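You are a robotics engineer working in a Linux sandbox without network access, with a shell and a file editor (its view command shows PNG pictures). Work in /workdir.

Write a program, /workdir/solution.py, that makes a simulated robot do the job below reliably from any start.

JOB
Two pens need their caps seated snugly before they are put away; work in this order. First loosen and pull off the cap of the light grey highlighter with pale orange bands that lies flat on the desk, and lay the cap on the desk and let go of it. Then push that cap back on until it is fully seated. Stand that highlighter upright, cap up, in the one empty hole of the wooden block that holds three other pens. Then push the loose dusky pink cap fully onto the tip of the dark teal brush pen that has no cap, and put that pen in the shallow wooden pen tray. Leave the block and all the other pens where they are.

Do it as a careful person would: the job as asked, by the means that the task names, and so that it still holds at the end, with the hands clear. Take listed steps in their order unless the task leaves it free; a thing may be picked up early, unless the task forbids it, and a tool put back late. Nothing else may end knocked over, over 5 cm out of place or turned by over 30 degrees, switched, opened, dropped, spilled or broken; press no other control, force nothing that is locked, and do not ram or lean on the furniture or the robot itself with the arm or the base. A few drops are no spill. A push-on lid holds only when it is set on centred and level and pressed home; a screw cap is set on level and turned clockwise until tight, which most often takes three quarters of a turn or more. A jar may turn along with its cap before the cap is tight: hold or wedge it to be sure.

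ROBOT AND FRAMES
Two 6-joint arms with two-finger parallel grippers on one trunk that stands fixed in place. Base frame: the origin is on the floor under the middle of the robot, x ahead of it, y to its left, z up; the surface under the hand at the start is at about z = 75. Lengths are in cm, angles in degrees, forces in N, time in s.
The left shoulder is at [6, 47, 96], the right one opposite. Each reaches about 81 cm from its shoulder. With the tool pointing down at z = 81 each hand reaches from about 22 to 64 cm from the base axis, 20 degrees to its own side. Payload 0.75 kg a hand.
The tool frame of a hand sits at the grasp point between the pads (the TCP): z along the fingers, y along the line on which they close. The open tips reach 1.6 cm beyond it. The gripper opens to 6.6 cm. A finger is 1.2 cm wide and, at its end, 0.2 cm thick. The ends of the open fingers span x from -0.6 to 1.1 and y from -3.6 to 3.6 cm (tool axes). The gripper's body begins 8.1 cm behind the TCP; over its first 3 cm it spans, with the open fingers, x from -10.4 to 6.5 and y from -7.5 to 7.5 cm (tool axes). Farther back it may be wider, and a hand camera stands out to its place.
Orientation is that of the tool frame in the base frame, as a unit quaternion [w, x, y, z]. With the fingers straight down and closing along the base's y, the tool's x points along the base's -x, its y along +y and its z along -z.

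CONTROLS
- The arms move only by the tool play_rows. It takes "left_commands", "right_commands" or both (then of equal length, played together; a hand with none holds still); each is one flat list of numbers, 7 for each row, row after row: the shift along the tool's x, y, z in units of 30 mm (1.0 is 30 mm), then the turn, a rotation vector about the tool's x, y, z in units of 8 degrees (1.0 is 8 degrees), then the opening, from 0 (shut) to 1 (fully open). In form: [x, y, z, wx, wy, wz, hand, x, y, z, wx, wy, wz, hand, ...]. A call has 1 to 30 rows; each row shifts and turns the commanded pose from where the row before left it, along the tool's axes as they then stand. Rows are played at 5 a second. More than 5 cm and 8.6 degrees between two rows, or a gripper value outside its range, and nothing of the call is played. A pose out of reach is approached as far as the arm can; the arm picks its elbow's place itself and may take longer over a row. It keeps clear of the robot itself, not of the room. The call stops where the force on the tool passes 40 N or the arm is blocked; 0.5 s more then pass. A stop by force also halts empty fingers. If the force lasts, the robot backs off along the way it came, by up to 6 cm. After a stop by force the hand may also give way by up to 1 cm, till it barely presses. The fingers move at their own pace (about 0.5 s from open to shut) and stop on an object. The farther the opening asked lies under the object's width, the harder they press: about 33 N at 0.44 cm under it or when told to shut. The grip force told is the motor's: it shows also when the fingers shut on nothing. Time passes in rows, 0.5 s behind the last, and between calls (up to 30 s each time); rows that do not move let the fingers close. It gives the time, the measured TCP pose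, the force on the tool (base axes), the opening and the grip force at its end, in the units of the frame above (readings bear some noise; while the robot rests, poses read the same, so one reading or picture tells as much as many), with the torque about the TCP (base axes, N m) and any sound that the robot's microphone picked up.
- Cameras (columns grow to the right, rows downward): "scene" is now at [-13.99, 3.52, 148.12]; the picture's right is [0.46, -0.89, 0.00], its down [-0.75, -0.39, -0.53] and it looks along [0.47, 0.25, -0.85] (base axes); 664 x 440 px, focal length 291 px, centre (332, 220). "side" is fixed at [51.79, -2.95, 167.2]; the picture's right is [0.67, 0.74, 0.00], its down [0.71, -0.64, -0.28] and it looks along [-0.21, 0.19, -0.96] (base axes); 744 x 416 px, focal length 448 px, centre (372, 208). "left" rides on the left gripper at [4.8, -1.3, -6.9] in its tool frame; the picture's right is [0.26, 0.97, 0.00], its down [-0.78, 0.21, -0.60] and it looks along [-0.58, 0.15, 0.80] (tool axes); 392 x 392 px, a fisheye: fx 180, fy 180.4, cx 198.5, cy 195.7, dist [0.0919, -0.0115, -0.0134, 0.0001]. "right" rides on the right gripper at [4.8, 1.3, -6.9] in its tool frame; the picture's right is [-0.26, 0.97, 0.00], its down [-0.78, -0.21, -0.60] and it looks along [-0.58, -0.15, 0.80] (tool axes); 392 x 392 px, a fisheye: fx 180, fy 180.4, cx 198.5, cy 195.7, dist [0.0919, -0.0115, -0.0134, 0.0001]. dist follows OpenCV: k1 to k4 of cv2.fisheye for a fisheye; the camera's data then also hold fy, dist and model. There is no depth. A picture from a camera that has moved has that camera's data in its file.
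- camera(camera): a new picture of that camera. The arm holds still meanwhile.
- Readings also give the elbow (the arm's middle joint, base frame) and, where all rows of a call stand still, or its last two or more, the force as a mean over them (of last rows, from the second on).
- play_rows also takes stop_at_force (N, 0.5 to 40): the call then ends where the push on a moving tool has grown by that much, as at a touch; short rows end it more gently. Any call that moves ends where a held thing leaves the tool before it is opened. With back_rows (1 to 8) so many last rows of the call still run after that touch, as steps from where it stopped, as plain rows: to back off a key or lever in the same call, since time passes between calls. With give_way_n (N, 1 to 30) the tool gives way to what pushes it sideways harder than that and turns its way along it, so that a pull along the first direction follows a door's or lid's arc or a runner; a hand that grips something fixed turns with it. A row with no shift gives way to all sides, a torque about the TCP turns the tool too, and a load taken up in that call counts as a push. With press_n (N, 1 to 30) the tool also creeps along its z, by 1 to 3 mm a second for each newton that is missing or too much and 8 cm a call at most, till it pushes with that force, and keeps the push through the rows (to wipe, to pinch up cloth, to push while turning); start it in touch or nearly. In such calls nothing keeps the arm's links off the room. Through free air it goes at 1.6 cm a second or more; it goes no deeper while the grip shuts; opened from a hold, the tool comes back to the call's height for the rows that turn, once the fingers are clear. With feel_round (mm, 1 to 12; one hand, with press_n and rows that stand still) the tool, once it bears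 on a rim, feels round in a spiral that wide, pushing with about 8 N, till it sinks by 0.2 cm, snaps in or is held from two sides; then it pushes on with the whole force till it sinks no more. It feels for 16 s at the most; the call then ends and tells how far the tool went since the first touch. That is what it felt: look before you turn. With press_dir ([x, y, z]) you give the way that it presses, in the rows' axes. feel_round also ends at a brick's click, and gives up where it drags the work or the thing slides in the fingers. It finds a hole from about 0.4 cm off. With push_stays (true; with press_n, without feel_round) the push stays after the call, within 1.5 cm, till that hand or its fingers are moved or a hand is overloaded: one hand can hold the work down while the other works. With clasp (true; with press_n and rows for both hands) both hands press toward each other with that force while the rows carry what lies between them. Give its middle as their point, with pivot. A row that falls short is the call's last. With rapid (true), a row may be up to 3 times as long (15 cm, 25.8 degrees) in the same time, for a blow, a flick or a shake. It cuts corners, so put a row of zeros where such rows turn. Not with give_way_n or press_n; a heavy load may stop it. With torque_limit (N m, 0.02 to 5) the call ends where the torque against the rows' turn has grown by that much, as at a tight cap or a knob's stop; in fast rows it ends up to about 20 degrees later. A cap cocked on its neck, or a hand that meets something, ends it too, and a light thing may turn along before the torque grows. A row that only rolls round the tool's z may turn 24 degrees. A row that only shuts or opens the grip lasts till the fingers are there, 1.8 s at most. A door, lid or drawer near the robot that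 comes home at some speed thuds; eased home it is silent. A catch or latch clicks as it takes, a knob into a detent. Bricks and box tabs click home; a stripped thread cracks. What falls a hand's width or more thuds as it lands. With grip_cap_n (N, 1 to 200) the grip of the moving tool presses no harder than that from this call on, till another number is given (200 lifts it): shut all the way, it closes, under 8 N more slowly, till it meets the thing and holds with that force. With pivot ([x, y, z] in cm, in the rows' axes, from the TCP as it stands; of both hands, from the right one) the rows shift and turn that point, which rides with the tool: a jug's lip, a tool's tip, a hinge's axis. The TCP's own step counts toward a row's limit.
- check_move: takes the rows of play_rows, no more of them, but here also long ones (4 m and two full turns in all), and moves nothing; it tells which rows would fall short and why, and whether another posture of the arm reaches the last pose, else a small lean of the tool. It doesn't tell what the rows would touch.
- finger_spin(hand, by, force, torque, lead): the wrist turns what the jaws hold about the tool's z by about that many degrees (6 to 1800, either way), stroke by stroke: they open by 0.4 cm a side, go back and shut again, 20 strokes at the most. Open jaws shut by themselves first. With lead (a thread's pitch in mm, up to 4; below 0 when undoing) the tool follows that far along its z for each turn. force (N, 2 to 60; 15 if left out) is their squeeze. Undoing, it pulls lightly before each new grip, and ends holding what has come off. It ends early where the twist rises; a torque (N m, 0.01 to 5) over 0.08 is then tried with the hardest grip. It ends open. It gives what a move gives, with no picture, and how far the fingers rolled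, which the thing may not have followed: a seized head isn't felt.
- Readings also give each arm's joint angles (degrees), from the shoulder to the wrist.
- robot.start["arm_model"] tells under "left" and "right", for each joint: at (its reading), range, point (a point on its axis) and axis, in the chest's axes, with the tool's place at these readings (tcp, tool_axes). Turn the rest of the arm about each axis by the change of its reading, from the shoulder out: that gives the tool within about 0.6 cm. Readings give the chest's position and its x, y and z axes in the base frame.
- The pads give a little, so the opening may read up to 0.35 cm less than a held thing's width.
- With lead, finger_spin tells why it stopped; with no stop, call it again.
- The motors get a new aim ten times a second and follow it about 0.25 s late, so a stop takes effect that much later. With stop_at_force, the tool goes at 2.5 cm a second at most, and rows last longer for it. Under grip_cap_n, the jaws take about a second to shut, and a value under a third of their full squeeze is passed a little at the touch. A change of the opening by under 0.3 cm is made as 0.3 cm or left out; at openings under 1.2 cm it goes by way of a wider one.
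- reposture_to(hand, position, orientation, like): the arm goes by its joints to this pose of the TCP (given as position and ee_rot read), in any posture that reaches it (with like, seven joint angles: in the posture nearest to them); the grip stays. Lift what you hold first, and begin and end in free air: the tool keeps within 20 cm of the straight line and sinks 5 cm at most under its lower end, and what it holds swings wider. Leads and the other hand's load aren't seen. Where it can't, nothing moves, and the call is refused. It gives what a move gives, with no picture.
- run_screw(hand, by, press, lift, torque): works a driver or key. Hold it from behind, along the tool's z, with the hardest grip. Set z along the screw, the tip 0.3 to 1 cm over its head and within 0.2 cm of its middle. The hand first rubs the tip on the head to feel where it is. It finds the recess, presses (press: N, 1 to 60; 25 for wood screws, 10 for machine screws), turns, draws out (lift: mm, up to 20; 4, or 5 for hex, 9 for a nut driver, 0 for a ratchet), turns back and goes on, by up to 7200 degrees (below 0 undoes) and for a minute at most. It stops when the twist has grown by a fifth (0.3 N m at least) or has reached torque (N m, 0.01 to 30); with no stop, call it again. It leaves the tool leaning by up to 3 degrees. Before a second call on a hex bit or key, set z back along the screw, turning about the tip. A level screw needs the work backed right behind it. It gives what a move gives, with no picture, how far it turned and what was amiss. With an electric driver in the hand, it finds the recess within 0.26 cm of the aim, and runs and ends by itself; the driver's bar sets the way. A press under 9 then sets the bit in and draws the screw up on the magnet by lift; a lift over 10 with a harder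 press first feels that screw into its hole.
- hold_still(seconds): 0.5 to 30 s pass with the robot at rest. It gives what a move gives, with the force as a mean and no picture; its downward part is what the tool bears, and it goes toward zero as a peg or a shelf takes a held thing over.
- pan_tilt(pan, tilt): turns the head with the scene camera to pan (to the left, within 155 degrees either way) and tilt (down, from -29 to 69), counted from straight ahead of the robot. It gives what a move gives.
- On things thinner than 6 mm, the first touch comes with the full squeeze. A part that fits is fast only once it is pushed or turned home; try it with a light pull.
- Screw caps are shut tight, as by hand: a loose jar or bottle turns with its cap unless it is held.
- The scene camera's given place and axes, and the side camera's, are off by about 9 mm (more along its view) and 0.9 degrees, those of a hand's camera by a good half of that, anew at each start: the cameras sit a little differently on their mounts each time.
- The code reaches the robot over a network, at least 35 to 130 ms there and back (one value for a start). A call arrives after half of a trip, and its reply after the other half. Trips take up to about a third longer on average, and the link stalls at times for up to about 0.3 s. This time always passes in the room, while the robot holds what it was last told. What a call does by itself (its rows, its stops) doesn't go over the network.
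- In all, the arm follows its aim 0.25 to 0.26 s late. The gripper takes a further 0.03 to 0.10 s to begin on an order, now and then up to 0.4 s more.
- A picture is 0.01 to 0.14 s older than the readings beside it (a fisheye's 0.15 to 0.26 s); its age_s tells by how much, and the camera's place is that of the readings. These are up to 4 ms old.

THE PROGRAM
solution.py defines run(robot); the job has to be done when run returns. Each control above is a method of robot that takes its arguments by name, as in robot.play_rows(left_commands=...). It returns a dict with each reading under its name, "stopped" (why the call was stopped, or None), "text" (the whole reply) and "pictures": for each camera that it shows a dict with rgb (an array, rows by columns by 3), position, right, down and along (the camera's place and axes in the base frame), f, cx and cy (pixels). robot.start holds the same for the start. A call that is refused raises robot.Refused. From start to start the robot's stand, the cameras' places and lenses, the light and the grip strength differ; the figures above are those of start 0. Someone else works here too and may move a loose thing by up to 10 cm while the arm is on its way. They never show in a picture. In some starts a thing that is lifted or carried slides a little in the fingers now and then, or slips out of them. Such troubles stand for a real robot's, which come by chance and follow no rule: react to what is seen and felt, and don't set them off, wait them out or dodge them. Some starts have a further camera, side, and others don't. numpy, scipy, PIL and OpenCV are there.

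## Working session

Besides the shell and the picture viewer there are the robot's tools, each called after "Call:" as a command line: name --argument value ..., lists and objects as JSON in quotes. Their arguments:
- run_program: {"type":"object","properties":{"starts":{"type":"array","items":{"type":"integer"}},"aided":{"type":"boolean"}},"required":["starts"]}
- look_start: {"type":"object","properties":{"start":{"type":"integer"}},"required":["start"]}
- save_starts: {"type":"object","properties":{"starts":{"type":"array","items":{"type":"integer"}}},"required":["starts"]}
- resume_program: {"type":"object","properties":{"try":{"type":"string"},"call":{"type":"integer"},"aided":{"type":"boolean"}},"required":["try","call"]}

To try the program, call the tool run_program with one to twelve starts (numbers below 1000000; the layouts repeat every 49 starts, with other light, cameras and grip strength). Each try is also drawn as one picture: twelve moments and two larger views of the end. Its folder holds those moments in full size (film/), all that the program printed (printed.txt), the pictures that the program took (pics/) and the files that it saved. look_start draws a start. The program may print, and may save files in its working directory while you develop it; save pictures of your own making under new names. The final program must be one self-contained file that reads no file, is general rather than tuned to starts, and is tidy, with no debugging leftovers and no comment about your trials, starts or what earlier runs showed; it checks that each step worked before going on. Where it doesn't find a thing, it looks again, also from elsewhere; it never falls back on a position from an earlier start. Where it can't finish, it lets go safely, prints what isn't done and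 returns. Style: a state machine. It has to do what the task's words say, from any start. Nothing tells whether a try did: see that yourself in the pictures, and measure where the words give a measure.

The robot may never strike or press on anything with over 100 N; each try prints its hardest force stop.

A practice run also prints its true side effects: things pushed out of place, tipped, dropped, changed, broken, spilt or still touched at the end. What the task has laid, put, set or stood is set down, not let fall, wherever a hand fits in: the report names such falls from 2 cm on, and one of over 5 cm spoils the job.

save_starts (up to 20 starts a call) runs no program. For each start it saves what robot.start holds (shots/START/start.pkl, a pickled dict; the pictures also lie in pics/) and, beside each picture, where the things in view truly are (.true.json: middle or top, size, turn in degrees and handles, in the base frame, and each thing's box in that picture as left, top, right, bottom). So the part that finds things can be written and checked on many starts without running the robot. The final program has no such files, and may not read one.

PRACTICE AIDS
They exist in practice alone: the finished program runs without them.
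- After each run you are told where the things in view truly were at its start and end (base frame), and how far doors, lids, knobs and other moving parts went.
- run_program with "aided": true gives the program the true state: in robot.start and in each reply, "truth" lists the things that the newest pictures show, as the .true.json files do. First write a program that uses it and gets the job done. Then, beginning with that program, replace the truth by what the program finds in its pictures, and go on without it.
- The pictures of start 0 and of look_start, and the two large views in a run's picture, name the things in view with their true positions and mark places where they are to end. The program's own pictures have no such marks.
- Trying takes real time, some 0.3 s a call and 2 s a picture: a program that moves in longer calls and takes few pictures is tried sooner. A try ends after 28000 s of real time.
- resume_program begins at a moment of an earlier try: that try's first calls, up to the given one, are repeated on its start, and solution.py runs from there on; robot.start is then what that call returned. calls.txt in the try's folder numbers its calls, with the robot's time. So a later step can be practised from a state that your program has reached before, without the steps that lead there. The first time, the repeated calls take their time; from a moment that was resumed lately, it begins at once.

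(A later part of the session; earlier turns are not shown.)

```bash
cd /workdir/dev; cat p_arm.py dbg.py e5.py mont.py
```

```text
STICTION = rad([0.12, 0.95, 0.35, 0.12, 0.2, 0.12])


class Trouble(Exception):
    """A step did not work out."""


class Arm:
    """One arm: what it reads, and what it was last told."""

    def __init__(self, start, side):
        self.side, self.chain = side, Chain(start, side)
        self.read(start)
        self.aim = self.q.copy()
        self.learnt = np.zeros((2, 6))
        self.opening = 1.0

    def read(self, reply):
        side = self.side
        w, x, y, z = reply[side + "_ee_rot"]
        self.pose = Pose(reply[side + "_position"], Rotation.from_quat([x, y, z, w]).as_matrix())
        self.q = self.chain.solve(self.pose, rad(np.array(reply[side + "_joint angles"])[self.chain.used]))[0]
        self.width = reply[side + "_gripper_width"]
        self.squeeze = reply[side + "_gripper_force"]
        self.force = np.array(reply[side + "_force"], float)

    def rows(self, aims):
        """Rows of play_rows that take the commanded pose through these joint angles."""
        rows, pose = [], self.chain.pose(self.aim)
        for q in aims:
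            following = self.chain.pose(q)
            step = pose.inverse() * following
            rows.append([*(step.p / 3.0), *(np.degrees(rotation_vector(step.R)) / 8.0), self.opening])
            pose = following
        return rows

    def line_to(self, goal):
        """Joint angles along the straight way to a pose."""
        far, turn = self.pose.gap(goal)
        count = int(max(far / 1.5, turn / 5.0)) + 1
        path = [self.q]
        for k in range(1, count + 1):
            q, error = self.chain.solve(self.pose.towards(goal, k / count), path[-1])
            if error > 0.1 or self.chain.margin(q) < -10:
                raise Trouble(f"the {self.side} arm cannot reach that far")
            path.append(q)
        return path

    def band(self, q):
        """How far the command must lie under and over each joint's angle before the joint gives."""
        points = self.chain.links(q)[1]
        load = norm((points[4] - points[1])[:2]) - 31.0
        band = np.array([-STICTION, STICTION]) + self.learnt
        band[:, 1] -= load * rad([0.055, 0.028])
        return band

    def rest(self, q):
        """The command under which the joints stay at q with no load on them."""
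        return q + self.band(q).mean(axis=0)

    def aims_along(self, path):
        """Commands that lead each joint by its friction, so that it follows the path."""
        aims = []
        for before, q in zip(path, path[1:]):
            low, high = self.band(q)
            aims.append(q + low + (high - low) * np.clip(0.5 + (q - before) / rad(0.08), 0, 1))
        return aims

    def learn(self, path):
        """Adjusts the friction band by how far the joints fell short of a path's end."""
        short = np.clip(path[-1] - self.q, -rad(0.8), rad(0.8))
        for joint, (last, whole) in enumerate(zip(path[-1] - path[-2], path[-1] - path[0])):
            if joint not in (1, 2):
                self.learnt[:, joint] += 0.35 * short[joint]
            elif abs(last) > rad(0.04):
                stuck = abs(whole) > rad(0.1) and abs(self.q[joint] - path[0][joint]) < 0.35 * abs(whole)
                self.learnt[int(last > 0), joint] += 0.6 * short[joint] + stuck * np.sign(last) * rad(0.12)
        middle, half = self.learnt.mean(axis=0), (self.learnt[1] - self.learnt[0]) / 2
        self.learnt = middle + np.outer([-1, 1], np.clip(half, -0.5 * STICTION, STICTION))


class Rig:
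    """Moves the arms by their readings, making up for friction in the joints."""

    def __init__(self, robot):
        self.robot = robot
        self.left, self.right = self.arms = [Arm(robot.start, side) for side in SIDES]
        self.heard = ""

    def other(self, arm):
        return self.right if arm is self.left else self.left

    def read(self, reply):
        for arm in self.arms:
            arm.read(reply)
        self.heard = reply["text"]
        return reply

    def play(self, aims, **options):
        """Plays lists of commanded joint angles, {arm: aims}. Tells whether they ran to the end."""
        count = max(len(path) for path in aims.values())
        aims = {arm: [arm.aim] + list(path) + [path[-1]] * (count - len(path)) for arm, path in aims.items()}
        fine = {arm: [] for arm in aims}
        for k in range(count):
            gaps = [arm.chain.pose(path[k]).gap(arm.chain.pose(path[k + 1])) for arm, path in aims.items()]
            parts = int(max(max(far / 3.0, turn / 7.0) for far, turn in gaps)) + 1
            for arm, path in aims.items():
                fine[arm] += list(np.linspace(path[k], path[k + 1], parts + 1)[1:])
        for first in range(0, len(next(iter(fine.values()))), 30):
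            commands = {arm.side + "_commands": np.ravel(arm.rows(path[first:first + 30])).tolist()
                        for arm, path in fine.items()}
            reply = self.read(self.robot.play_rows(**commands, **options))
            for arm, path in fine.items():
                arm.aim = arm.q.copy() if reply["stopped"] else path[first:first + 30][-1]
            if reply["stopped"]:
                return False
        return True

    def follow(self, paths, free=True):
        """Follows paths of joint angles, {arm: path}, and ends with the joints unloaded."""
        aims = {}
        for arm, path in paths.items():
            lead = arm.aims_along(path)
            aims[arm] = lead + [lead[-1], lead[-1], arm.rest(path[-1])]
        if not self.play(aims):
            raise Trouble("an arm was stopped on its way")
        if free:
            for arm, path in paths.items():
                arm.learn(path)

    def move(self, goals, within=0.3, tries=3, free=True):
        """Moves straight to poses, {arm: pose}, and corrects until they are read within so many cm."""
        for _ in range(tries):
            self.follow({arm: arm.line_to(goal) for arm, goal in goals.items()}, free)
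            goals = {arm: goal for arm, goal in goals.items() if arm.pose.gap(goal)[0] > within}
            if not goals:
                break

    def grip(self, arm, width, **options):
        arm.opening = float(np.clip(width / 6.6, 0, 1))
        self.play({arm: [arm.aim] * 4}, **options)


import pickle, time, traceback
np.set_printoptions(precision=2, suppress=True, linewidth=200)
LOG = open('log.txt', 'w')
def say(*a):
    print(*a, file=LOG, flush=True)
class Spy:
    def __init__(s, robot):
        s.r = robot; s.start = robot.start; s.Refused = robot.Refused; s.log = []; s.n = 0; s.last = robot.start; s.truth = {}
        s.upd(robot.start)
    def upd(s, rep):
        for t in rep.get('truth', []): s.truth[t['name']] = dict(t, call=s.n)
    def __getattr__(s, name):
        def call(**kw):
            rep = getattr(s.r, name)(**kw); s.n += 1
            if 'time' in rep: s.last = rep
            s.upd(rep)
            s.log.append((s.n, name, kw, rep))
            if rep.get('stopped') or 'sound' in rep.get('text', '') or 'hear' in rep.get('text', ''):
                say('  !!', s.n, name, rep.get('stopped'), [l for l in rep['text'].split('\n') if 'sound' in l or 'hear' in l])
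            return rep
        return call
    def save(s):
        pickle.dump((s.start, s.log), open('log.pkl', 'wb'))
def run(robot):
    robot = Spy(robot); rig = Rig(robot); L, R = rig.arms
    def swing(goals):
        rig.follow({a: list(np.linspace(a.q, a.chain.posture(g), 12)) for a, g in goals.items()})
    def mv(goals, tag, within=.12, tries=4, **kw):
        for k in range(tries):
            rig.move(goals, tries=1, **kw)
            for a, g in goals.items(): say(robot.n, tag, a.side, 'err', a.pose.p - g.p, np.degrees(rotation_vector(a.pose.R @ g.R.T)), 'F', a.force)
            goals = {a: g for a, g in goals.items() if a.pose.gap(g)[0] > within}
            if not goals: break
    def cam(c, names=('apricot highlighter', 'apricot highlighter cap')):
        robot.camera(camera=c)
        for n in names:
            t = robot.truth.get(n)
            if t and t['call'] == robot.n: say(robot.n, 'cam', c, n, t['centre'], t['yaw'], t['tilt'], t['foot_top_z'])
    def down(a, goal):
        z = a.pose.p[2]
        while a.pose.p[2] - z < .8:
            z -= .6
            mv({a: Pose([goal.p[0], goal.p[1], z], goal.R)}, 'down', tries=1, free=False)
        rig.play({a: [a.rest(a.q)]})
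    def tr(n): return np.array(robot.truth[n]['centre'])
    try:
        hp = tr('apricot highlighter')
        gR = Pose([hp[0] - 1.3, hp[1], 76.7], grasp_frame(EX, -UP, 28))
        swing({R: gR.shifted([-5, -3, 20])})
        mv({R: gR.shifted([0, 0, 8])}, 'above', tries=1)
        rig.grip(R, 4)
        mv({R: gR.shifted([0, 0, 1.5])}, 'above', within=.3)
        down(R, gR); cam('right')
        rig.grip(R, 0); say('width', R.width, R.squeeze); cam('right')
        held = R.pose.local(tr('apricot highlighter')); say('held', held)
        mv({R: gR.shifted([0, 0, 4])}, 'lift', tries=1)
        mv({R: gR.shifted([-12, -2, 12])}, 'lift', tries=1)
        u = heading(90); c = np.array([35, hp[1] + 3, 86.])
        nR = rotation(u * rad(25)) @ -UP; nL = rotation(u * rad(-60)) @ -UP
        a, b = Pose(c - 7 * u - 1.3 * nR, grasp_frame(u, nR, 28)), Pose(c - 1.1 * nL, grasp_frame(-u, nL, 30))
        swing({R: a.shifted(-6 * u + 4 * UP), L: b.shifted(6 * u - 6 * nL + 4 * UP)})
        rig.grip(L, 3.5)
        mv({R: a, L: b.shifted(-4 * nL)}, 'mate')
        cam('left'); cam('right'); cam('side')
        cp = tr('apricot highlighter cap'); ax = unit(cp - tr('apricot highlighter')); say('axis', ax)
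        Rl = grasp_frame(-ax, nL, 30); b = Pose(cp + .3 * ax - Rl @ [0, 0, .9], Rl)
        mv({L: b.shifted(-1.5 * nL)}, 'reach'); cam('left'); cam('right')
        mv({L: b}, 'reach'); cam('left'); cam('right')
        rig.grip(L, 0); say('width', L.width, L.squeeze); cam('left'); cam('right')
        a0, b0 = R.pose, L.pose; qa, qb = R.q.copy(), L.q.copy()
        for s in np.arange(.5, 4.1, .5):
            ga, gb = a0.shifted(-s * ax), b0.shifted(s * ax)
            rig.follow({R: [qa, R.chain.solve(ga, qa)[0]], L: [qb, L.chain.solve(gb, qb)[0]]}, free=False)
            for x, p0 in ((R, a0), (L, b0)): say(robot.n, 'pull', s, x.side, x.pose.p - p0.p, np.degrees(rotation_vector(x.pose.R @ p0.R.T)), 'F', x.force, 'aim-q', np.degrees(x.aim - x.q), x.width)
            cam('left')
            if (L.pose.p - R.pose.p - b0.p + a0.p) @ ax > 3.2: break
        cam('right')
        mv({R: a0.shifted(-1.5 * ax), L: b0.shifted(1.5 * ax)}, 'back'); cam('left'); cam('right')
        for s in np.arange(1.25, -2.1, -.25):
            ga, gb = a0.shifted(-s * ax), b0.shifted(s * ax)
            rig.follow({R: [R.q, R.chain.solve(ga, qa)[0]], L: [L.q, L.chain.solve(gb, qb)[0]]}, free=False)
            for x, p0 in ((R, a0), (L, b0)): say(robot.n, 'push', s, x.side, x.pose.p - p0.p, np.degrees(rotation_vector(x.pose.R @ p0.R.T)), 'F', x.force, 'aim-q', np.degrees(x.aim - x.q), x.width)
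            if s % .5 == 0: cam('left')
        cam('right')
    except Exception:
        say(traceback.format_exc())
    finally:
        robot.save()
import sys, cv2, numpy as np
def mont(files, out, cols=2, scale=2.0):
    ims=[]
    for f in files:
        i=cv2.imread(f) if isinstance(f,str) else f
        i=cv2.resize(i,None,fx=scale,fy=scale,interpolation=cv2.INTER_CUBIC if scale>1 else cv2.INTER_AREA)
        if isinstance(f,str): cv2.putText(i,f.split('/')[-1],(5,18),0,0.6,(0,255,255),1)
        ims.append(i)
    h=max(i.shape[0] for i in ims); w=max(i.shape[1] for i in ims)
    rows=(len(ims)+cols-1)//cols
    M=np.zeros((rows*h,cols*w,3),np.uint8)
    for k,i in enumerate(ims): M[k//cols*h:k//cols*h+i.shape[0],k%cols*w:k%cols*w+i.shape[1]]=i
    cv2.imwrite(out,M)
if __name__=='__main__':
    mont(sys.argv[3:], '/workdir/m.png', int(sys.argv[1]), float(sys.argv[2]))
```

View /workdir/start0/pics/000_scene.png

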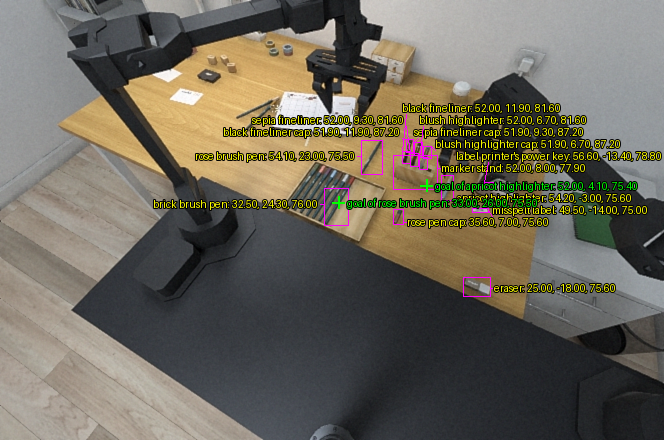

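```bash
cd /workdir; ls runs/007_start2 runs/007_start2/pics runs/005_start2/pics runs/003_start0/pics runs/004_start0/pics; python3 dev/mont.py 2 1.4 shots/3/pics/*scene.png shots/4/pics/*scene.png shots/5/pics/*scene.png shots/8/pics/*scene.png
```

```text
runs/003_start0/pics:
000_left.json
000_left.png
000_right.json
000_right.png
000_scene.json
000_scene.png
000_side.json
000_side.png
002_right.json
002_right.png
003_left.json
003_left.png
005_right.json
005_right.png
006_left.json
006_left.png
022_left.json
022_left.png
025_left.json
025_left.png
029_scene.json
029_scene.png

runs/004_start0/pics:
000_left.json
000_left.png
000_right.json
000_right.png
000_scene.json
000_scene.png
000_side.json
000_side.png
003_left.json
003_left.png
004_right.json
004_right.png
007_left.json
007_left.png
008_right.json
008_right.png
010_left.json
010_left.png
011_right.json
011_right.png
013_left.json
013_left.png
014_right.json
014_right.png
017_left.json
017_left.png
018_right.json
018_right.png

runs/005_start2/pics:
000_left.json
000_left.png
000_right.json
000_right.png
000_scene.json
000_scene.png
000_side.json
000_side.png
004_left.json
004_left.png
005_right.json
005_right.png
012_left.json
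012_left.png
013_right.json
013_right.png
023_left.json
023_left.png
024_right.json
024_right.png
027_right.json
027_right.png
029_right.json
029_right.png
037_left.json
037_left.png
040_left.json
040_left.png
042_left.json
042_left.png
043_right.json
043_right.png
046_left.json
046_left.png
047_right.json
047_right.png
058_left.json
058_left.png
059_right.json
059_right.png
060_side.json
060_side.png
073_left.json
073_left.png
074_right.json
074_right.png
075_side.json
075_side.png
089_left.json
089_left.png
090_right.json
090_right.png
091_side.json
091_side.png

runs/007_start2:
calls.txt
film
film.png
log.pkl
log.txt
pics
printed.txt
solution.py

runs/007_start2/pics:
000_left.json
000_left.png
000_right.json
000_right.png
000_scene.json
000_scene.png
000_side.json
000_side.png
015_right.json
015_right.png
018_right.json
018_right.png
028_left.json
028_left.png
029_right.json
029_right.png
030_side.json
030_side.png
034_left.json
034_left.png
035_right.json
035_right.png
038_left.json
038_left.png
039_right.json
039_right.png
042_left.json
042_left.png
043_right.json
043_right.png
045_left.json
045_left.png
047_left.json
047_left.png
049_left.json
049_left.png
052_left.json
052_left.png
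053_right.json
053_right.png
057_left.json
057_left.png
058_right.json
058_right.png
062_left.json
062_left.png
065_left.json
065_left.png
069_left.json
069_left.png
072_left.json
072_left.png
076_left.json
076_left.png
079_left.json
079_left.png
083_left.json
083_left.png
084_right.json
084_right.png
```

View /workdir/m.png

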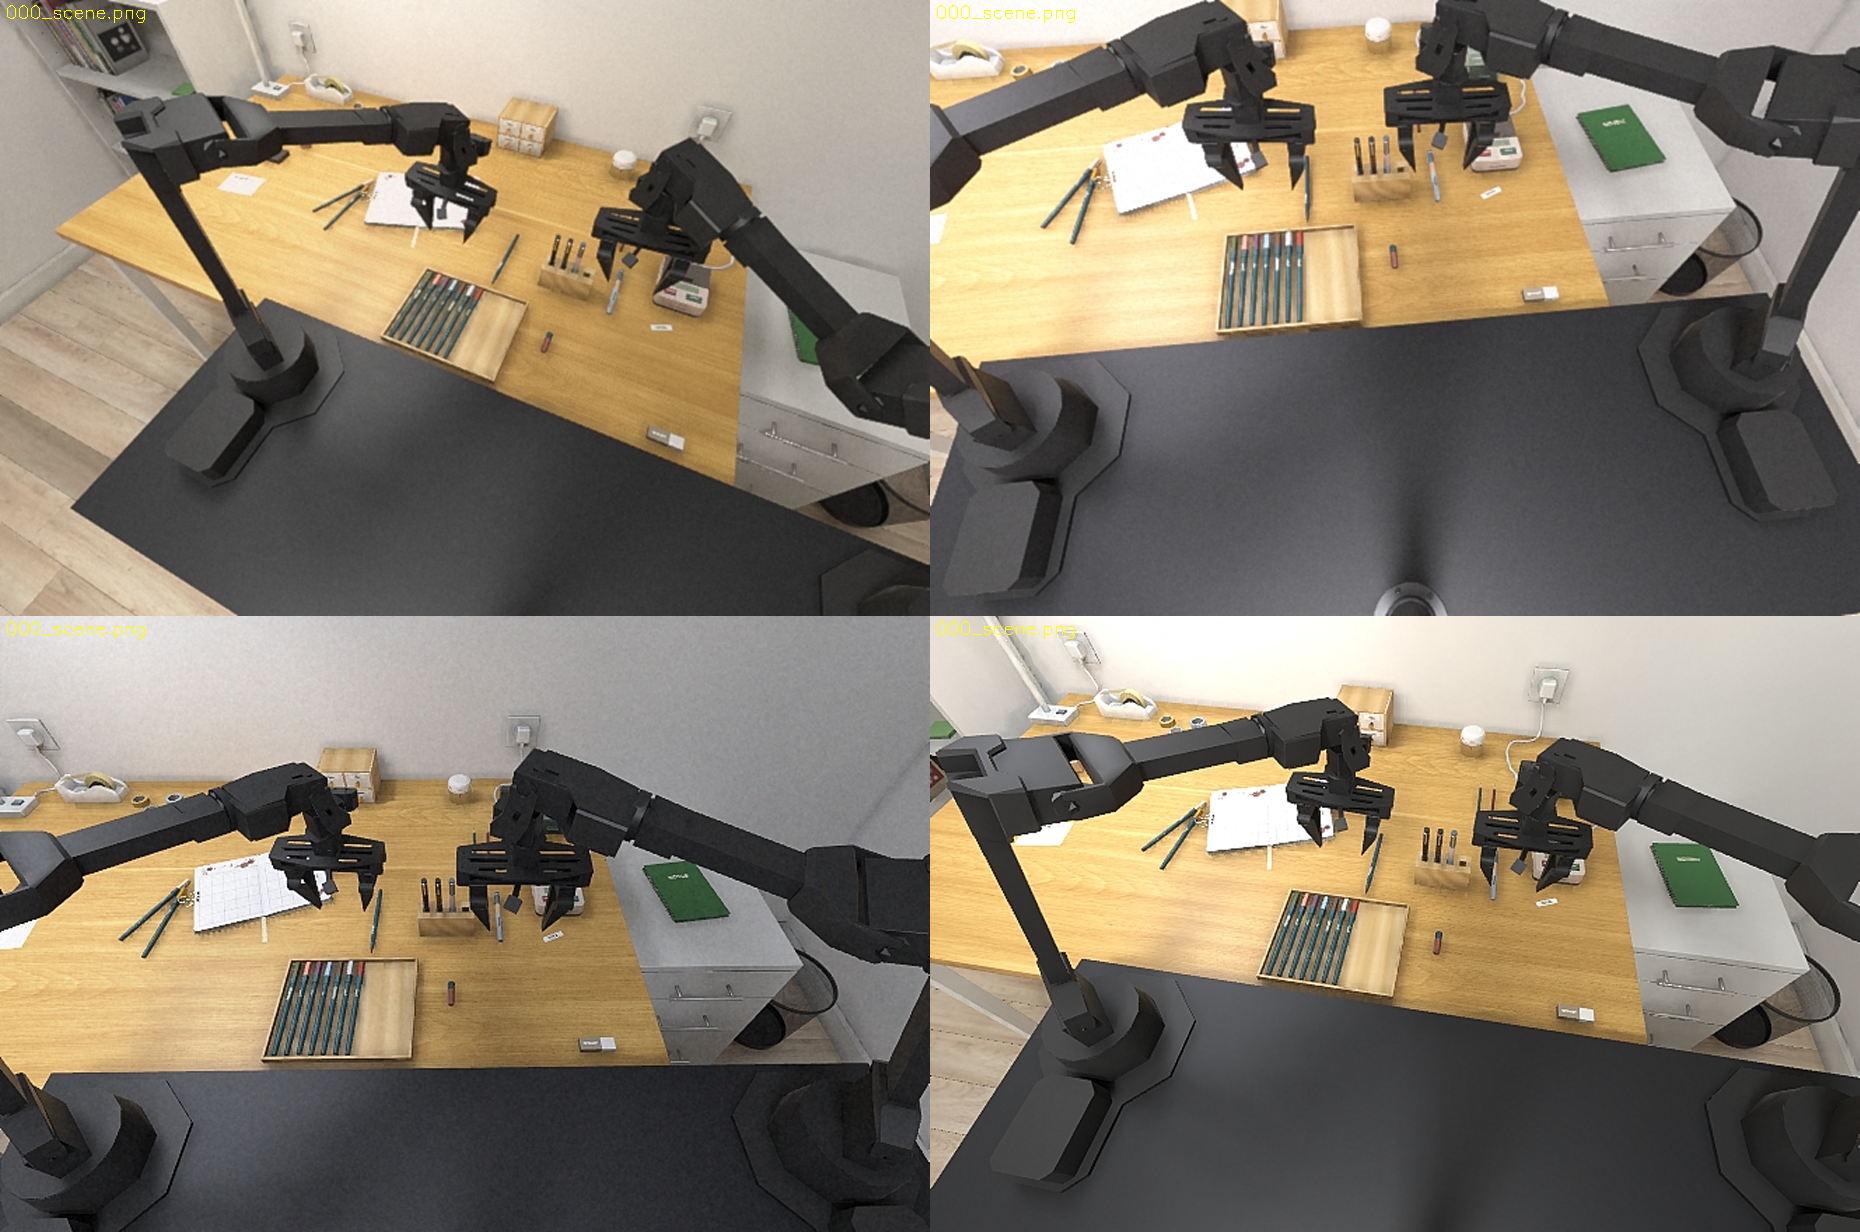

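```bash
cd /workdir; P=runs/007_start2/pics; python3 dev/mont.py 3 1.6 $P/015_right.png $P/018_right.png $P/028_left.png $P/029_right.png $P/057_left.png $P/058_right.png
```

```text
(no output)
```

View /workdir/m.png

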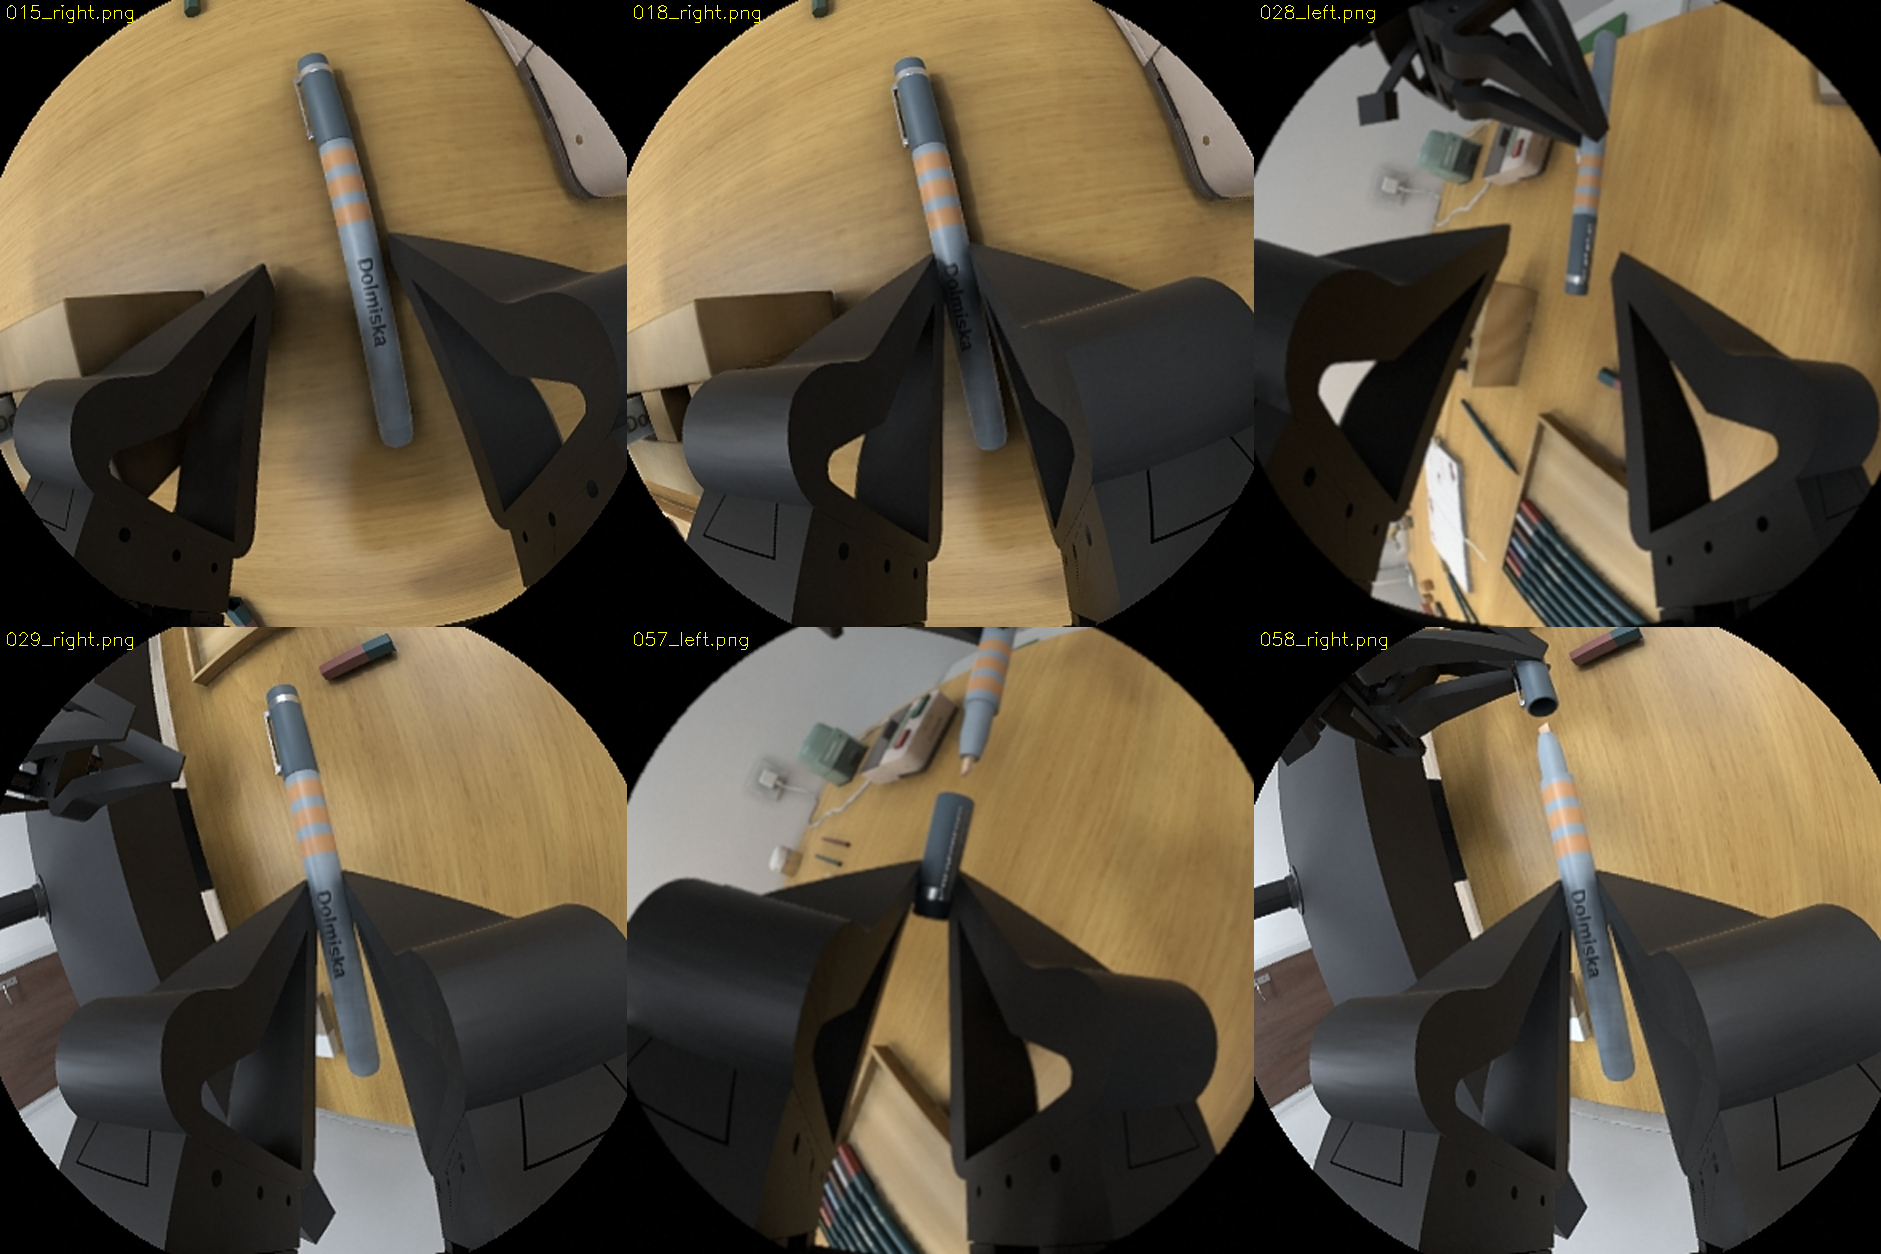

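```bash
cd /workdir; cut -c1-220 runs/007_start2/log.txt | tail -75; python3 - <<'E'
import pickle
st,log=pickle.load(open('runs/007_start2/log.pkl','rb'))
for n,name,kw,rep in log:
    if n==84:
        for t in rep['truth']:
            if 'apricot' in t['name']: print(t)
E
```

```text
34 cam left apricot highlighter cap [34.1, -5.9, 84.0] 1.0 101 [83.0, 85.1]
35 cam right apricot highlighter [34.6, -11.4, 85.1] 1.0 101 [83.2, 86.9]
35 cam right apricot highlighter cap [34.1, -5.9, 84.0] 1.0 101 [83.0, 85.1]
  !! 36 play_rows None ['heard: pop']
36 pull 0.5 right [ 0.   -0.39  0.14] [ 0.11 -0.08  0.04] F [ 5.6  4.4 -0.2] aim-q [-0.03 -0.38 -0.01 -0.47 -0.17  0.21] 0.99
36 pull 0.5 left [-0.01  0.36  0.02] [-0.26 -0.17 -0.19] F [-0.4 -3.4 -3.3] aim-q [ 0.1  -0.74  0.06  0.29 -0.11  0.16] 1.01
37 cam left apricot highlighter [34.6, -11.8, 85.3] 1.0 101 [83.4, 87.1]
37 cam left apricot highlighter cap [34.1, -5.5, 84.0] 1.0 101 [83.0, 85.1]
38 pull 1.0 right [ 0.01 -0.9   0.28] [ 0.21 -0.24  0.23] F [-2.3 -0.6 -2.1] aim-q [-0.03 -0.25 -0.07 -0.45 -0.19  0.44] 0.99
38 pull 1.0 left [ 0.01  0.93 -0.15] [-0.05 -0.03 -0.21] F [ 0.5 -4.5 -2.2] aim-q [ 0.21 -0.71 -0.03  0.27  0.09  0.26] 1.01
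39 cam left apricot highlighter [34.6, -12.3, 85.4] 1.0 101 [83.6, 87.2]
39 cam left apricot highlighter cap [34.1, -4.9, 83.9] 1.0 100 [82.8, 84.9]
40 pull 1.5 right [-0.01 -1.4   0.22] [0.15 0.03 0.23] F [ 0.3  0.7 -1.9] aim-q [-0.02 -0.44 -0.06 -0.53 -0.27  0.44] 0.99
40 pull 1.5 left [-0.02  1.54 -0.37] [0.18 0.07 0.09] F [-0.2 -2.7 -3.8] aim-q [ 0.15 -0.8  -0.05 -0.25 -0.03  0.56] 1.01
41 cam left apricot highlighter [34.5, -12.8, 85.3] 1.0 101 [83.5, 87.1]
41 cam left apricot highlighter cap [34.1, -4.3, 83.6] 1.0 100 [82.6, 84.7]
42 pull 2.0 right [ 0.07 -1.95  0.31] [ 0.06 -0.23  0.27] F [ 4.6  1.9 -2. ] aim-q [-0.   -0.32 -0.1  -0.32 -0.15  0.45] 0.99
42 pull 2.0 left [-0.02  1.93 -0.25] [-0.09 -0.09  0.18] F [ 0.6 -1.1 -3.1] aim-q [ 0.1  -0.73  0.15 -0.34 -0.17  0.59] 1.01
43 cam left apricot highlighter [34.6, -13.3, 85.4] 1.0 101 [83.6, 87.3]
43 cam left apricot highlighter cap [34.1, -3.9, 83.7] 2.0 100 [82.7, 84.8]
44 cam right apricot highlighter [34.6, -13.3, 85.4] 1.0 101 [83.6, 87.3]
44 cam right apricot highlighter cap [34.1, -3.9, 83.7] 2.0 100 [82.7, 84.8]
45 back right err [-0.12 -0.03 -0.01] [-0.04  0.08  0.11] F [-1.  -0.8 -1.3]
45 back left err [-0.    0.04 -0.13] [ 0.04 -0.01  0.13] F [-1.1  4.5 -2.3]
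46 back right err [-0.07  0.   -0.  ] [ 0.04 -0.    0.07] F [-1.5 -1.3 -1.8]
46 back left err [ 0.03 -0.08 -0.12] [-0.04  0.28 -0.5 ] F [ 0.7 -1.  -1.2]
47 back left err [ 0.05  0.07 -0.03] [0.11 0.05 0.15] F [-0.4 -0.7 -2.7]
48 cam left apricot highlighter [34.6, -12.9, 85.4] 1.0 101 [83.5, 87.2]
48 cam left apricot highlighter cap [34.1, -4.3, 83.7] 2.0 100 [82.7, 84.8]
49 cam right apricot highlighter [34.6, -12.9, 85.4] 1.0 101 [83.5, 87.2]
49 cam right apricot highlighter cap [34.1, -4.3, 83.7] 2.0 100 [82.7, 84.8]
50 push 1.25 right [ 0.15 -1.18  0.28] [ 0.18 -0.2   0.08] F [ 3.   1.9 -0.3] aim-q [ 0.07 -0.34 -0.05 -0.44 -0.23  0.41] 0.99
50 push 1.25 left [-0.02  1.28 -0.06] [ 0.05 -0.21  0.11] F [-2.1  5.9 -0.9] aim-q [ 0.17 -0.6  -0.13 -0.12 -0.08  0.57] 1.01
51 push 1.0 right [ 0.19 -0.96  0.14] [-0.01 -0.15 -0.04] F [-1.5 -0.1 -2.7] aim-q [ 0.09 -0.5   0.04 -0.32 -0.19  0.23] 0.99
51 push 1.0 left [-0.09  1.    0.  ] [ 0.08  0.05 -0.26] F [-0.9  5.3 -0.4] aim-q [ 0.21 -0.4  -0.3   0.14  0.36  0.45] 1.01
52 cam left apricot highlighter [34.8, -12.4, 85.2] 0.0 101 [83.4, 87.1]
52 cam left apricot highlighter cap [34.0, -4.9, 84.0] 1.0 100 [83.0, 85.1]
53 push 0.75 right [ 0.13 -0.89  0.04] [-0.2  -0.11 -0.16] F [-7.9 -6.8 -0.8] aim-q [ 0.2  -0.35 -0.32 -0.2  -0.09  0.21] 0.99
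53 push 0.75 left [ 0.01  0.86 -0.05] [-0.03  0.17  0.22] F [-0.2 -0.3 -2.1] aim-q [ 0.22 -0.53 -0.24 -0.27  0.14  0.4 ] 1.01
54 push 0.5 right [ 0.24 -0.88 -0.04] [-0.48  0.21 -0.36] F [-0.1 -3.9 -0.7] aim-q [ 0.52 -0.47 -0.21  0.01 -0.46 -0.03] 0.99
54 push 0.5 left [ 0.13  0.82 -0.21] [0.21 0.07 0.5 ] F [-1.4  9.   0.2] aim-q [ 0.32 -0.7  -0.42 -0.3  -0.13  0.38] 1.01
55 cam left apricot highlighter [34.8, -12.3, 85.0] 0.0 101 [83.1, 86.9]
55 cam left apricot highlighter cap [34.2, -5.0, 83.8] 2.0 100 [82.8, 84.8]
56 push 0.25 right [ 0.45 -0.85 -0.23] [-0.62 -0.16 -0.51] F [-2.2 -7.3 -3.6] aim-q [ 0.8  -0.51 -0.34  0.26 -0.11  0.2 ] 0.99
56 push 0.25 left [ 0.41  0.88 -0.38] [0.77 0.17 0.91] F [-2.2 13.8 -0.9] aim-q [ 0.63 -0.75 -0.57 -0.74 -0.06  0.93] 1.01
57 push 0.0 right [ 0.54 -0.92 -0.31] [-0.98  0.05 -0.63] F [  0.1 -10.   -0.4] aim-q [ 1.14 -0.51 -0.38  0.6  -0.43  0.02] 0.99
57 push 0.0 left [ 0.5   0.78 -0.53] [0.66 0.38 1.27] F [-4. 10. -2.] aim-q [ 0.71 -0.92 -0.66 -0.83 -0.2   0.56] 1.01
58 cam left apricot highlighter [35.1, -12.3, 84.8] -1.0 102 [82.8, 86.7]
58 cam left apricot highlighter cap [34.6, -5.1, 83.5] 3.0 99 [82.4, 84.5]
59 push -0.25 right [ 0.77 -0.86 -0.36] [-1.19 -0.29 -0.66] F [ 7.7 -7.8  0.2] aim-q [ 1.38 -0.52 -0.23  1.02 -0.41  0.02] 0.99
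59 push -0.25 left [ 0.75  0.78 -0.64] [0.73 0.57 1.84] F [-3.6 10.9 -2.3] aim-q [ 0.94 -1.   -0.73 -1.21 -0.3   0.58] 1.01
60 push -0.5 right [ 0.87 -0.92 -0.35] [-1.41 -0.17 -1.01] F [  2.4 -12.5   0.5] aim-q [ 1.74 -0.31 -0.46  1.19 -0.54 -0.17] 0.99
60 push -0.5 left [ 0.88  0.7  -0.6 ] [0.99 0.64 1.88] F [-3.8 21.6  0.8] aim-q [ 1.13 -0.81 -0.98 -1.27 -0.12  0.83] 1.01
61 cam left apricot highlighter [35.5, -12.4, 84.7] -1.0 104 [82.6, 86.9]
61 cam left apricot highlighter cap [35.0, -5.2, 83.4] 4.0 97 [82.4, 84.3]
62 push -0.75 right [ 0.54 -0.06 -0.29] [-0.65 -0.13 -0.66] F [ 6.3 -2.3 -0.9] aim-q [ 1.1  -0.41 -0.37  0.34 -0.3   0.2 ] 0.99
62 push -0.75 left [ 0.47  0.06 -0.91] [0.92 0.82 1.09] F [-1.9 11.3 -2. ] aim-q [ 0.73 -1.35 -0.67 -0.68  0.14  0.25] 1.01
63 push -1.0 right [ 0.7   0.04 -0.24] [-0.74 -0.39 -0.62] F [ -2.7 -13.2   0.6] aim-q [ 1.29 -0.3  -0.26  0.64 -0.4   0.22] 0.99
63 push -1.0 left [ 0.57  0.05 -0.82] [0.79 1.   1.64] F [-3.6 18.4 -0.5] aim-q [ 0.79 -1.12 -0.96 -1.15 -0.07  0.2 ] 1.01
64 cam left apricot highlighter [35.3, -11.4, 84.8] 2.0 109 [82.2, 87.4]
64 cam left apricot highlighter cap [34.7, -5.8, 83.2] 3.0 100 [82.2, 84.2]
65 push -1.25 right [ 0.92  0.17 -0.21] [-0.83 -0.69 -0.5 ] F [ 8.  -8.   1.4] aim-q [ 1.49 -0.34  0.06  1.   -0.57  0.27] 0.99
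65 push -1.25 left [ 0.83 -0.02 -0.65] [0.79 1.02 1.92] F [-4.9 23.1  0.5] aim-q [ 1.07 -0.88 -1.12 -1.24 -0.03  0.31] 1.01
66 push -1.5 right [ 0.96  0.1  -0.49] [-1.28 -0.55 -0.62] F [  3.6 -12.3   1.6] aim-q [ 1.75 -0.44 -0.21  1.34 -0.56  0.23] 0.99
66 push -1.5 left [ 0.85 -0.13 -0.95] [1.02 1.02 2.07] F [-5.3 20.  -2. ] aim-q [ 1.06 -1.22 -1.23 -1.17 -0.26  0.12] 1.01
67 cam left apricot highlighter [35.6, -11.4, 84.6] 3.0 108 [82.1, 87.0]
67 cam left apricot highlighter cap [35.0, -6.0, 83.0] 3.0 100 [82.0, 84.1]
68 push -1.75 right [ 1.22  0.12 -0.42] [-1.48 -0.66 -0.78] F [ 10.  -13.1   4.2] aim-q [ 2.09 -0.4   0.05  1.7  -0.85  0.04] 0.99
68 push -1.75 left [ 1.16 -0.16 -0.87] [0.73 1.57 2.79] F [-4.3 18.7 -0.1] aim-q [ 1.38 -1.03 -1.23 -1.86 -0.08  0.09] 1.01
69 push -2.0 right [ 1.15  0.08 -0.68] [-1.8  -0.3  -1.13] F [ -5.5 -24.1   0.6] aim-q [ 2.33 -0.37 -0.5   1.71 -0.73 -0.04] 0.99
69 push -2.0 left [ 1.28 -0.3  -1.22] [1.47 1.32 2.83] F [-4.1 25.1 -2.4] aim-q [ 1.46 -1.52 -1.08 -1.98 -0.24  0.7 ] 1.01
70 cam left apricot highlighter [35.8, -11.4, 84.4] 2.0 108 [81.9, 86.9]
70 cam left apricot highlighter cap [35.3, -6.0, 82.8] -1.0 102 [81.7, 83.9]
71 cam right apricot highlighter [35.8, -11.4, 84.4] 2.0 108 [81.9, 86.9]
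71 cam right apricot highlighter cap [35.3, -6.0, 82.8] -1.0 102 [81.7, 83.9]
```

```bash
cd /workdir; P=runs/007_start2/pics; python3 dev/mont.py 3 1.6 $P/065_left.png $P/069_left.png $P/072_left.png $P/076_left.png $P/083_left.png $P/084_right.png; cat runs/007_start2/printed.txt | tail -20
```

```text
(no output)
```

View /workdir/m.png

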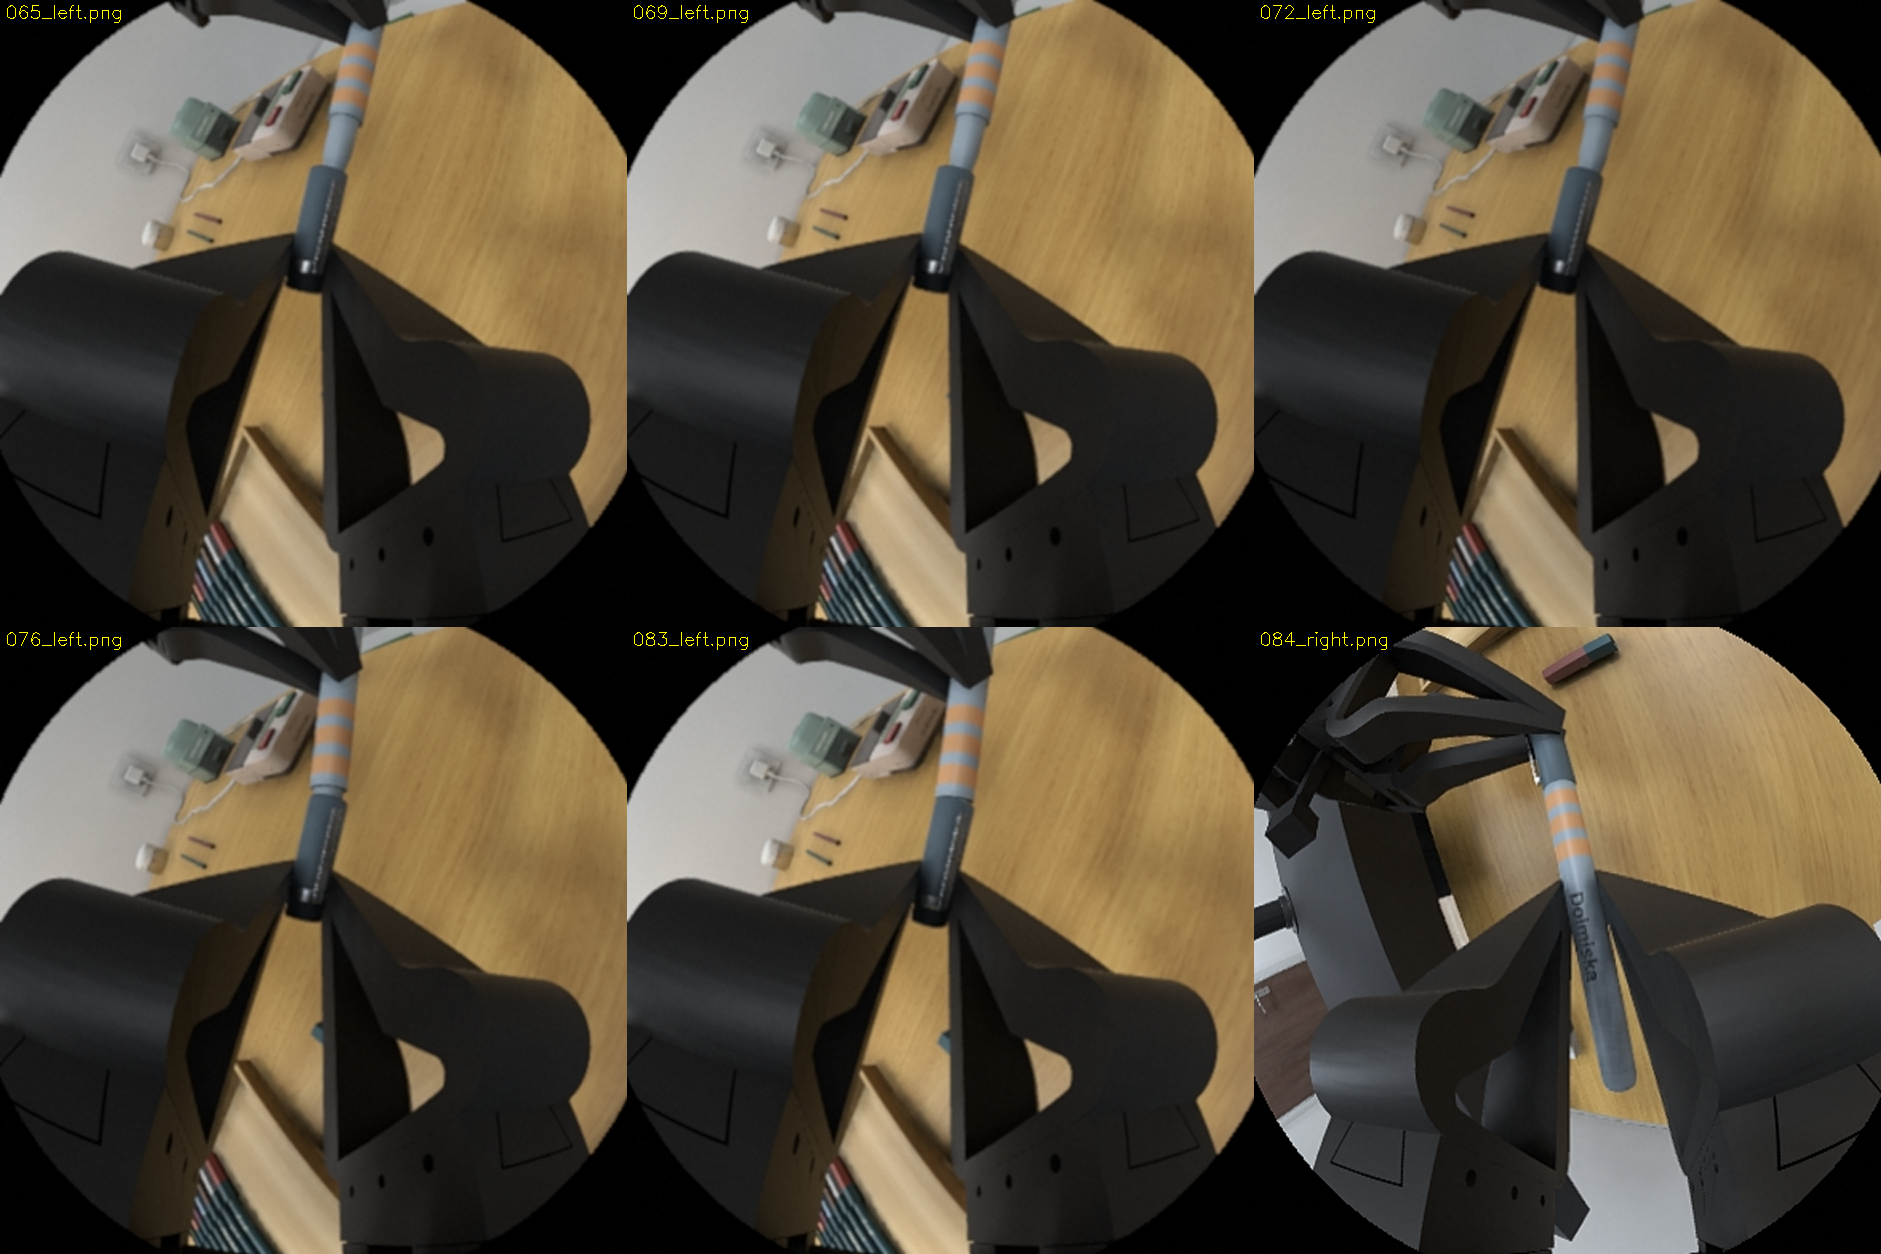

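```bash
cd /workdir; sed -n 28,46p runs/007_start2/calls.txt | cut -c1-200; cat > dev/e6.py <<'E'
def run(robot):
    print(sorted(robot.start.keys()))
    import os
    print(os.getcwd(), os.path.exists('/workdir/runs/007_start2/log.pkl'))
E
cd dev; cat e6.py > ../solution.py
```

```text
28 48.7 s camera
29 50.2 s play_rows
30 51.5 s play_rows
31 51.6 s camera
32 51.6 s camera
33 53.2 s play_rows
34 53.2 s camera
35 53.3 s camera
36 54.6 s play_rows
37 54.7 s camera
38 56.1 s play_rows
39 56.1 s camera
40 57.5 s play_rows
41 57.5 s camera
42 59.0 s play_rows
43 59.0 s camera
44 59.1 s camera
45 60.5 s play_rows
46 61.8 s play_rows
```

Call:
resume_program --try "007_start2" --call 33 --aided true

```text
start 2: the program ran to its end; ended at 53 s after 0 calls; force stops 0; side effects: highlighter apricot is still touched; highlighter apricot/cap is still touched; picture: runs/008_start2/film.png
truly, at the start (base frame, cm): apricot highlighter middle [54.2, -8.0, 75.6], turned -90.0 degrees; marker stand's hole top [52.0, -0.9, 75.4], turned -90.0 degrees; rose brush pen middle [54.0, 18.0, 75.5], turned -90.0 degrees; pen tray top [33.0, 21.0, 75.5], turned -90.0 degrees; cocoa brush pen middle [32.6, 23.4, 76.0], turned -90.0 degrees; mist brush pen middle [32.7, 21.3, 76.0], turned -90.0 degrees; sky brush pen middle [32.5, 25.4, 76.0], turned -90.0 degrees; plum brush pen middle [32.7, 27.5, 76.0], turned -90.0 degrees; brick brush pen middle [32.5, 19.3, 76.0], turned -90.0 degrees; blush highlighter cap middle [51.9, 1.7, 87.2], turned 0.0 degrees; cocoa pen cap middle [40.1, 23.4, 76.1], turned -90.0 degrees; sky pen cap middle [40.0, 25.4, 76.1], turned -90.0 degrees; mist pen cap middle [40.2, 21.3, 76.1], turned -90.0 degrees; coral brush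 pen middle [32.6, 29.5, 76.0], turned -90.0 degrees; pen tray middle [33.0, 21.0, 75.8], turned -90.0 degrees; brick pen cap middle [40.0, 19.3, 76.1], turned -90.0 degrees
truly, at the end (base frame, cm): apricot highlighter middle [34.6, -11.4, 85.1], turned 1.0 degrees; marker stand's hole top [52.2, -0.6, 75.4], turned -90.0 degrees; rose brush pen middle [54.0, 18.0, 75.5], turned -90.0 degrees; pen tray top [33.0, 21.0, 75.5], turned -90.0 degrees; apricot highlighter cap middle [34.1, -5.9, 84.0], turned 1.0 degrees; rose pen cap middle [35.6, 2.0, 75.6], turned -90.0 degrees; eraser middle [25.0, -23.0, 75.6], turned -90.0 degrees; misspelt label middle [49.5, -19.0, 75.0], turned -66.0 degrees; blush highlighter middle [52.2, 2.0, 81.6], turned 0.0 degrees; blush highlighter cap middle [52.1, 2.0, 87.2], turned 1.0 degrees; sepia fineliner middle [52.2, 4.6, 81.6], turned 1.0 degrees; sepia fineliner cap middle [52.1, 4.6, 87.2], turned 1.0 degrees; marker stand middle [52.2, 3.3, 77.9], turned -90.0 degrees; black fineliner middle [52.2, 7.2, 81.6], turned 1.0 degrees; black fineliner cap middle [52.0, 7.2, 87.2], turned 1.0 degrees; label printer's power key middle [56.6, -18.4, 78.8], slid to -0.0 (shut 0.0, open 0.2)
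truly, parts that move: label printer's power key slides from 0 (shut) to 2 (open) mm: -0 at the start, -0 to -0 on the way, -0 at the end; print key slides from 0 (shut) to 2 (open) mm: -0 at the start, -0 to -0 on the way, -0 at the end; cassette flap turns from 0 (shut) to 110 (open) degrees: -0 at the start, -0 to -0 on the way, -0 at the end
['arm_model', 'chest axes', 'chest position', 'head pan, tilt', "left joints allow a turn about the tool's z of", 'left_ee_rot', 'left_elbow', 'left_force', 'left_gripper_force', 'left_gripper_width', 'left_joint angles', 'left_mean force', 'left_moment', 'left_position', 'pictures', 'right_ee_rot', 'right_elbow', 'right_force', 'right_gripper_force', 'right_gripper_width', 'right_joint angles', 'right_mean force', 'right_moment', 'right_position', 'stopped', 'text', 'time', 'truth']
/workdir/runs/008_start2 True
```

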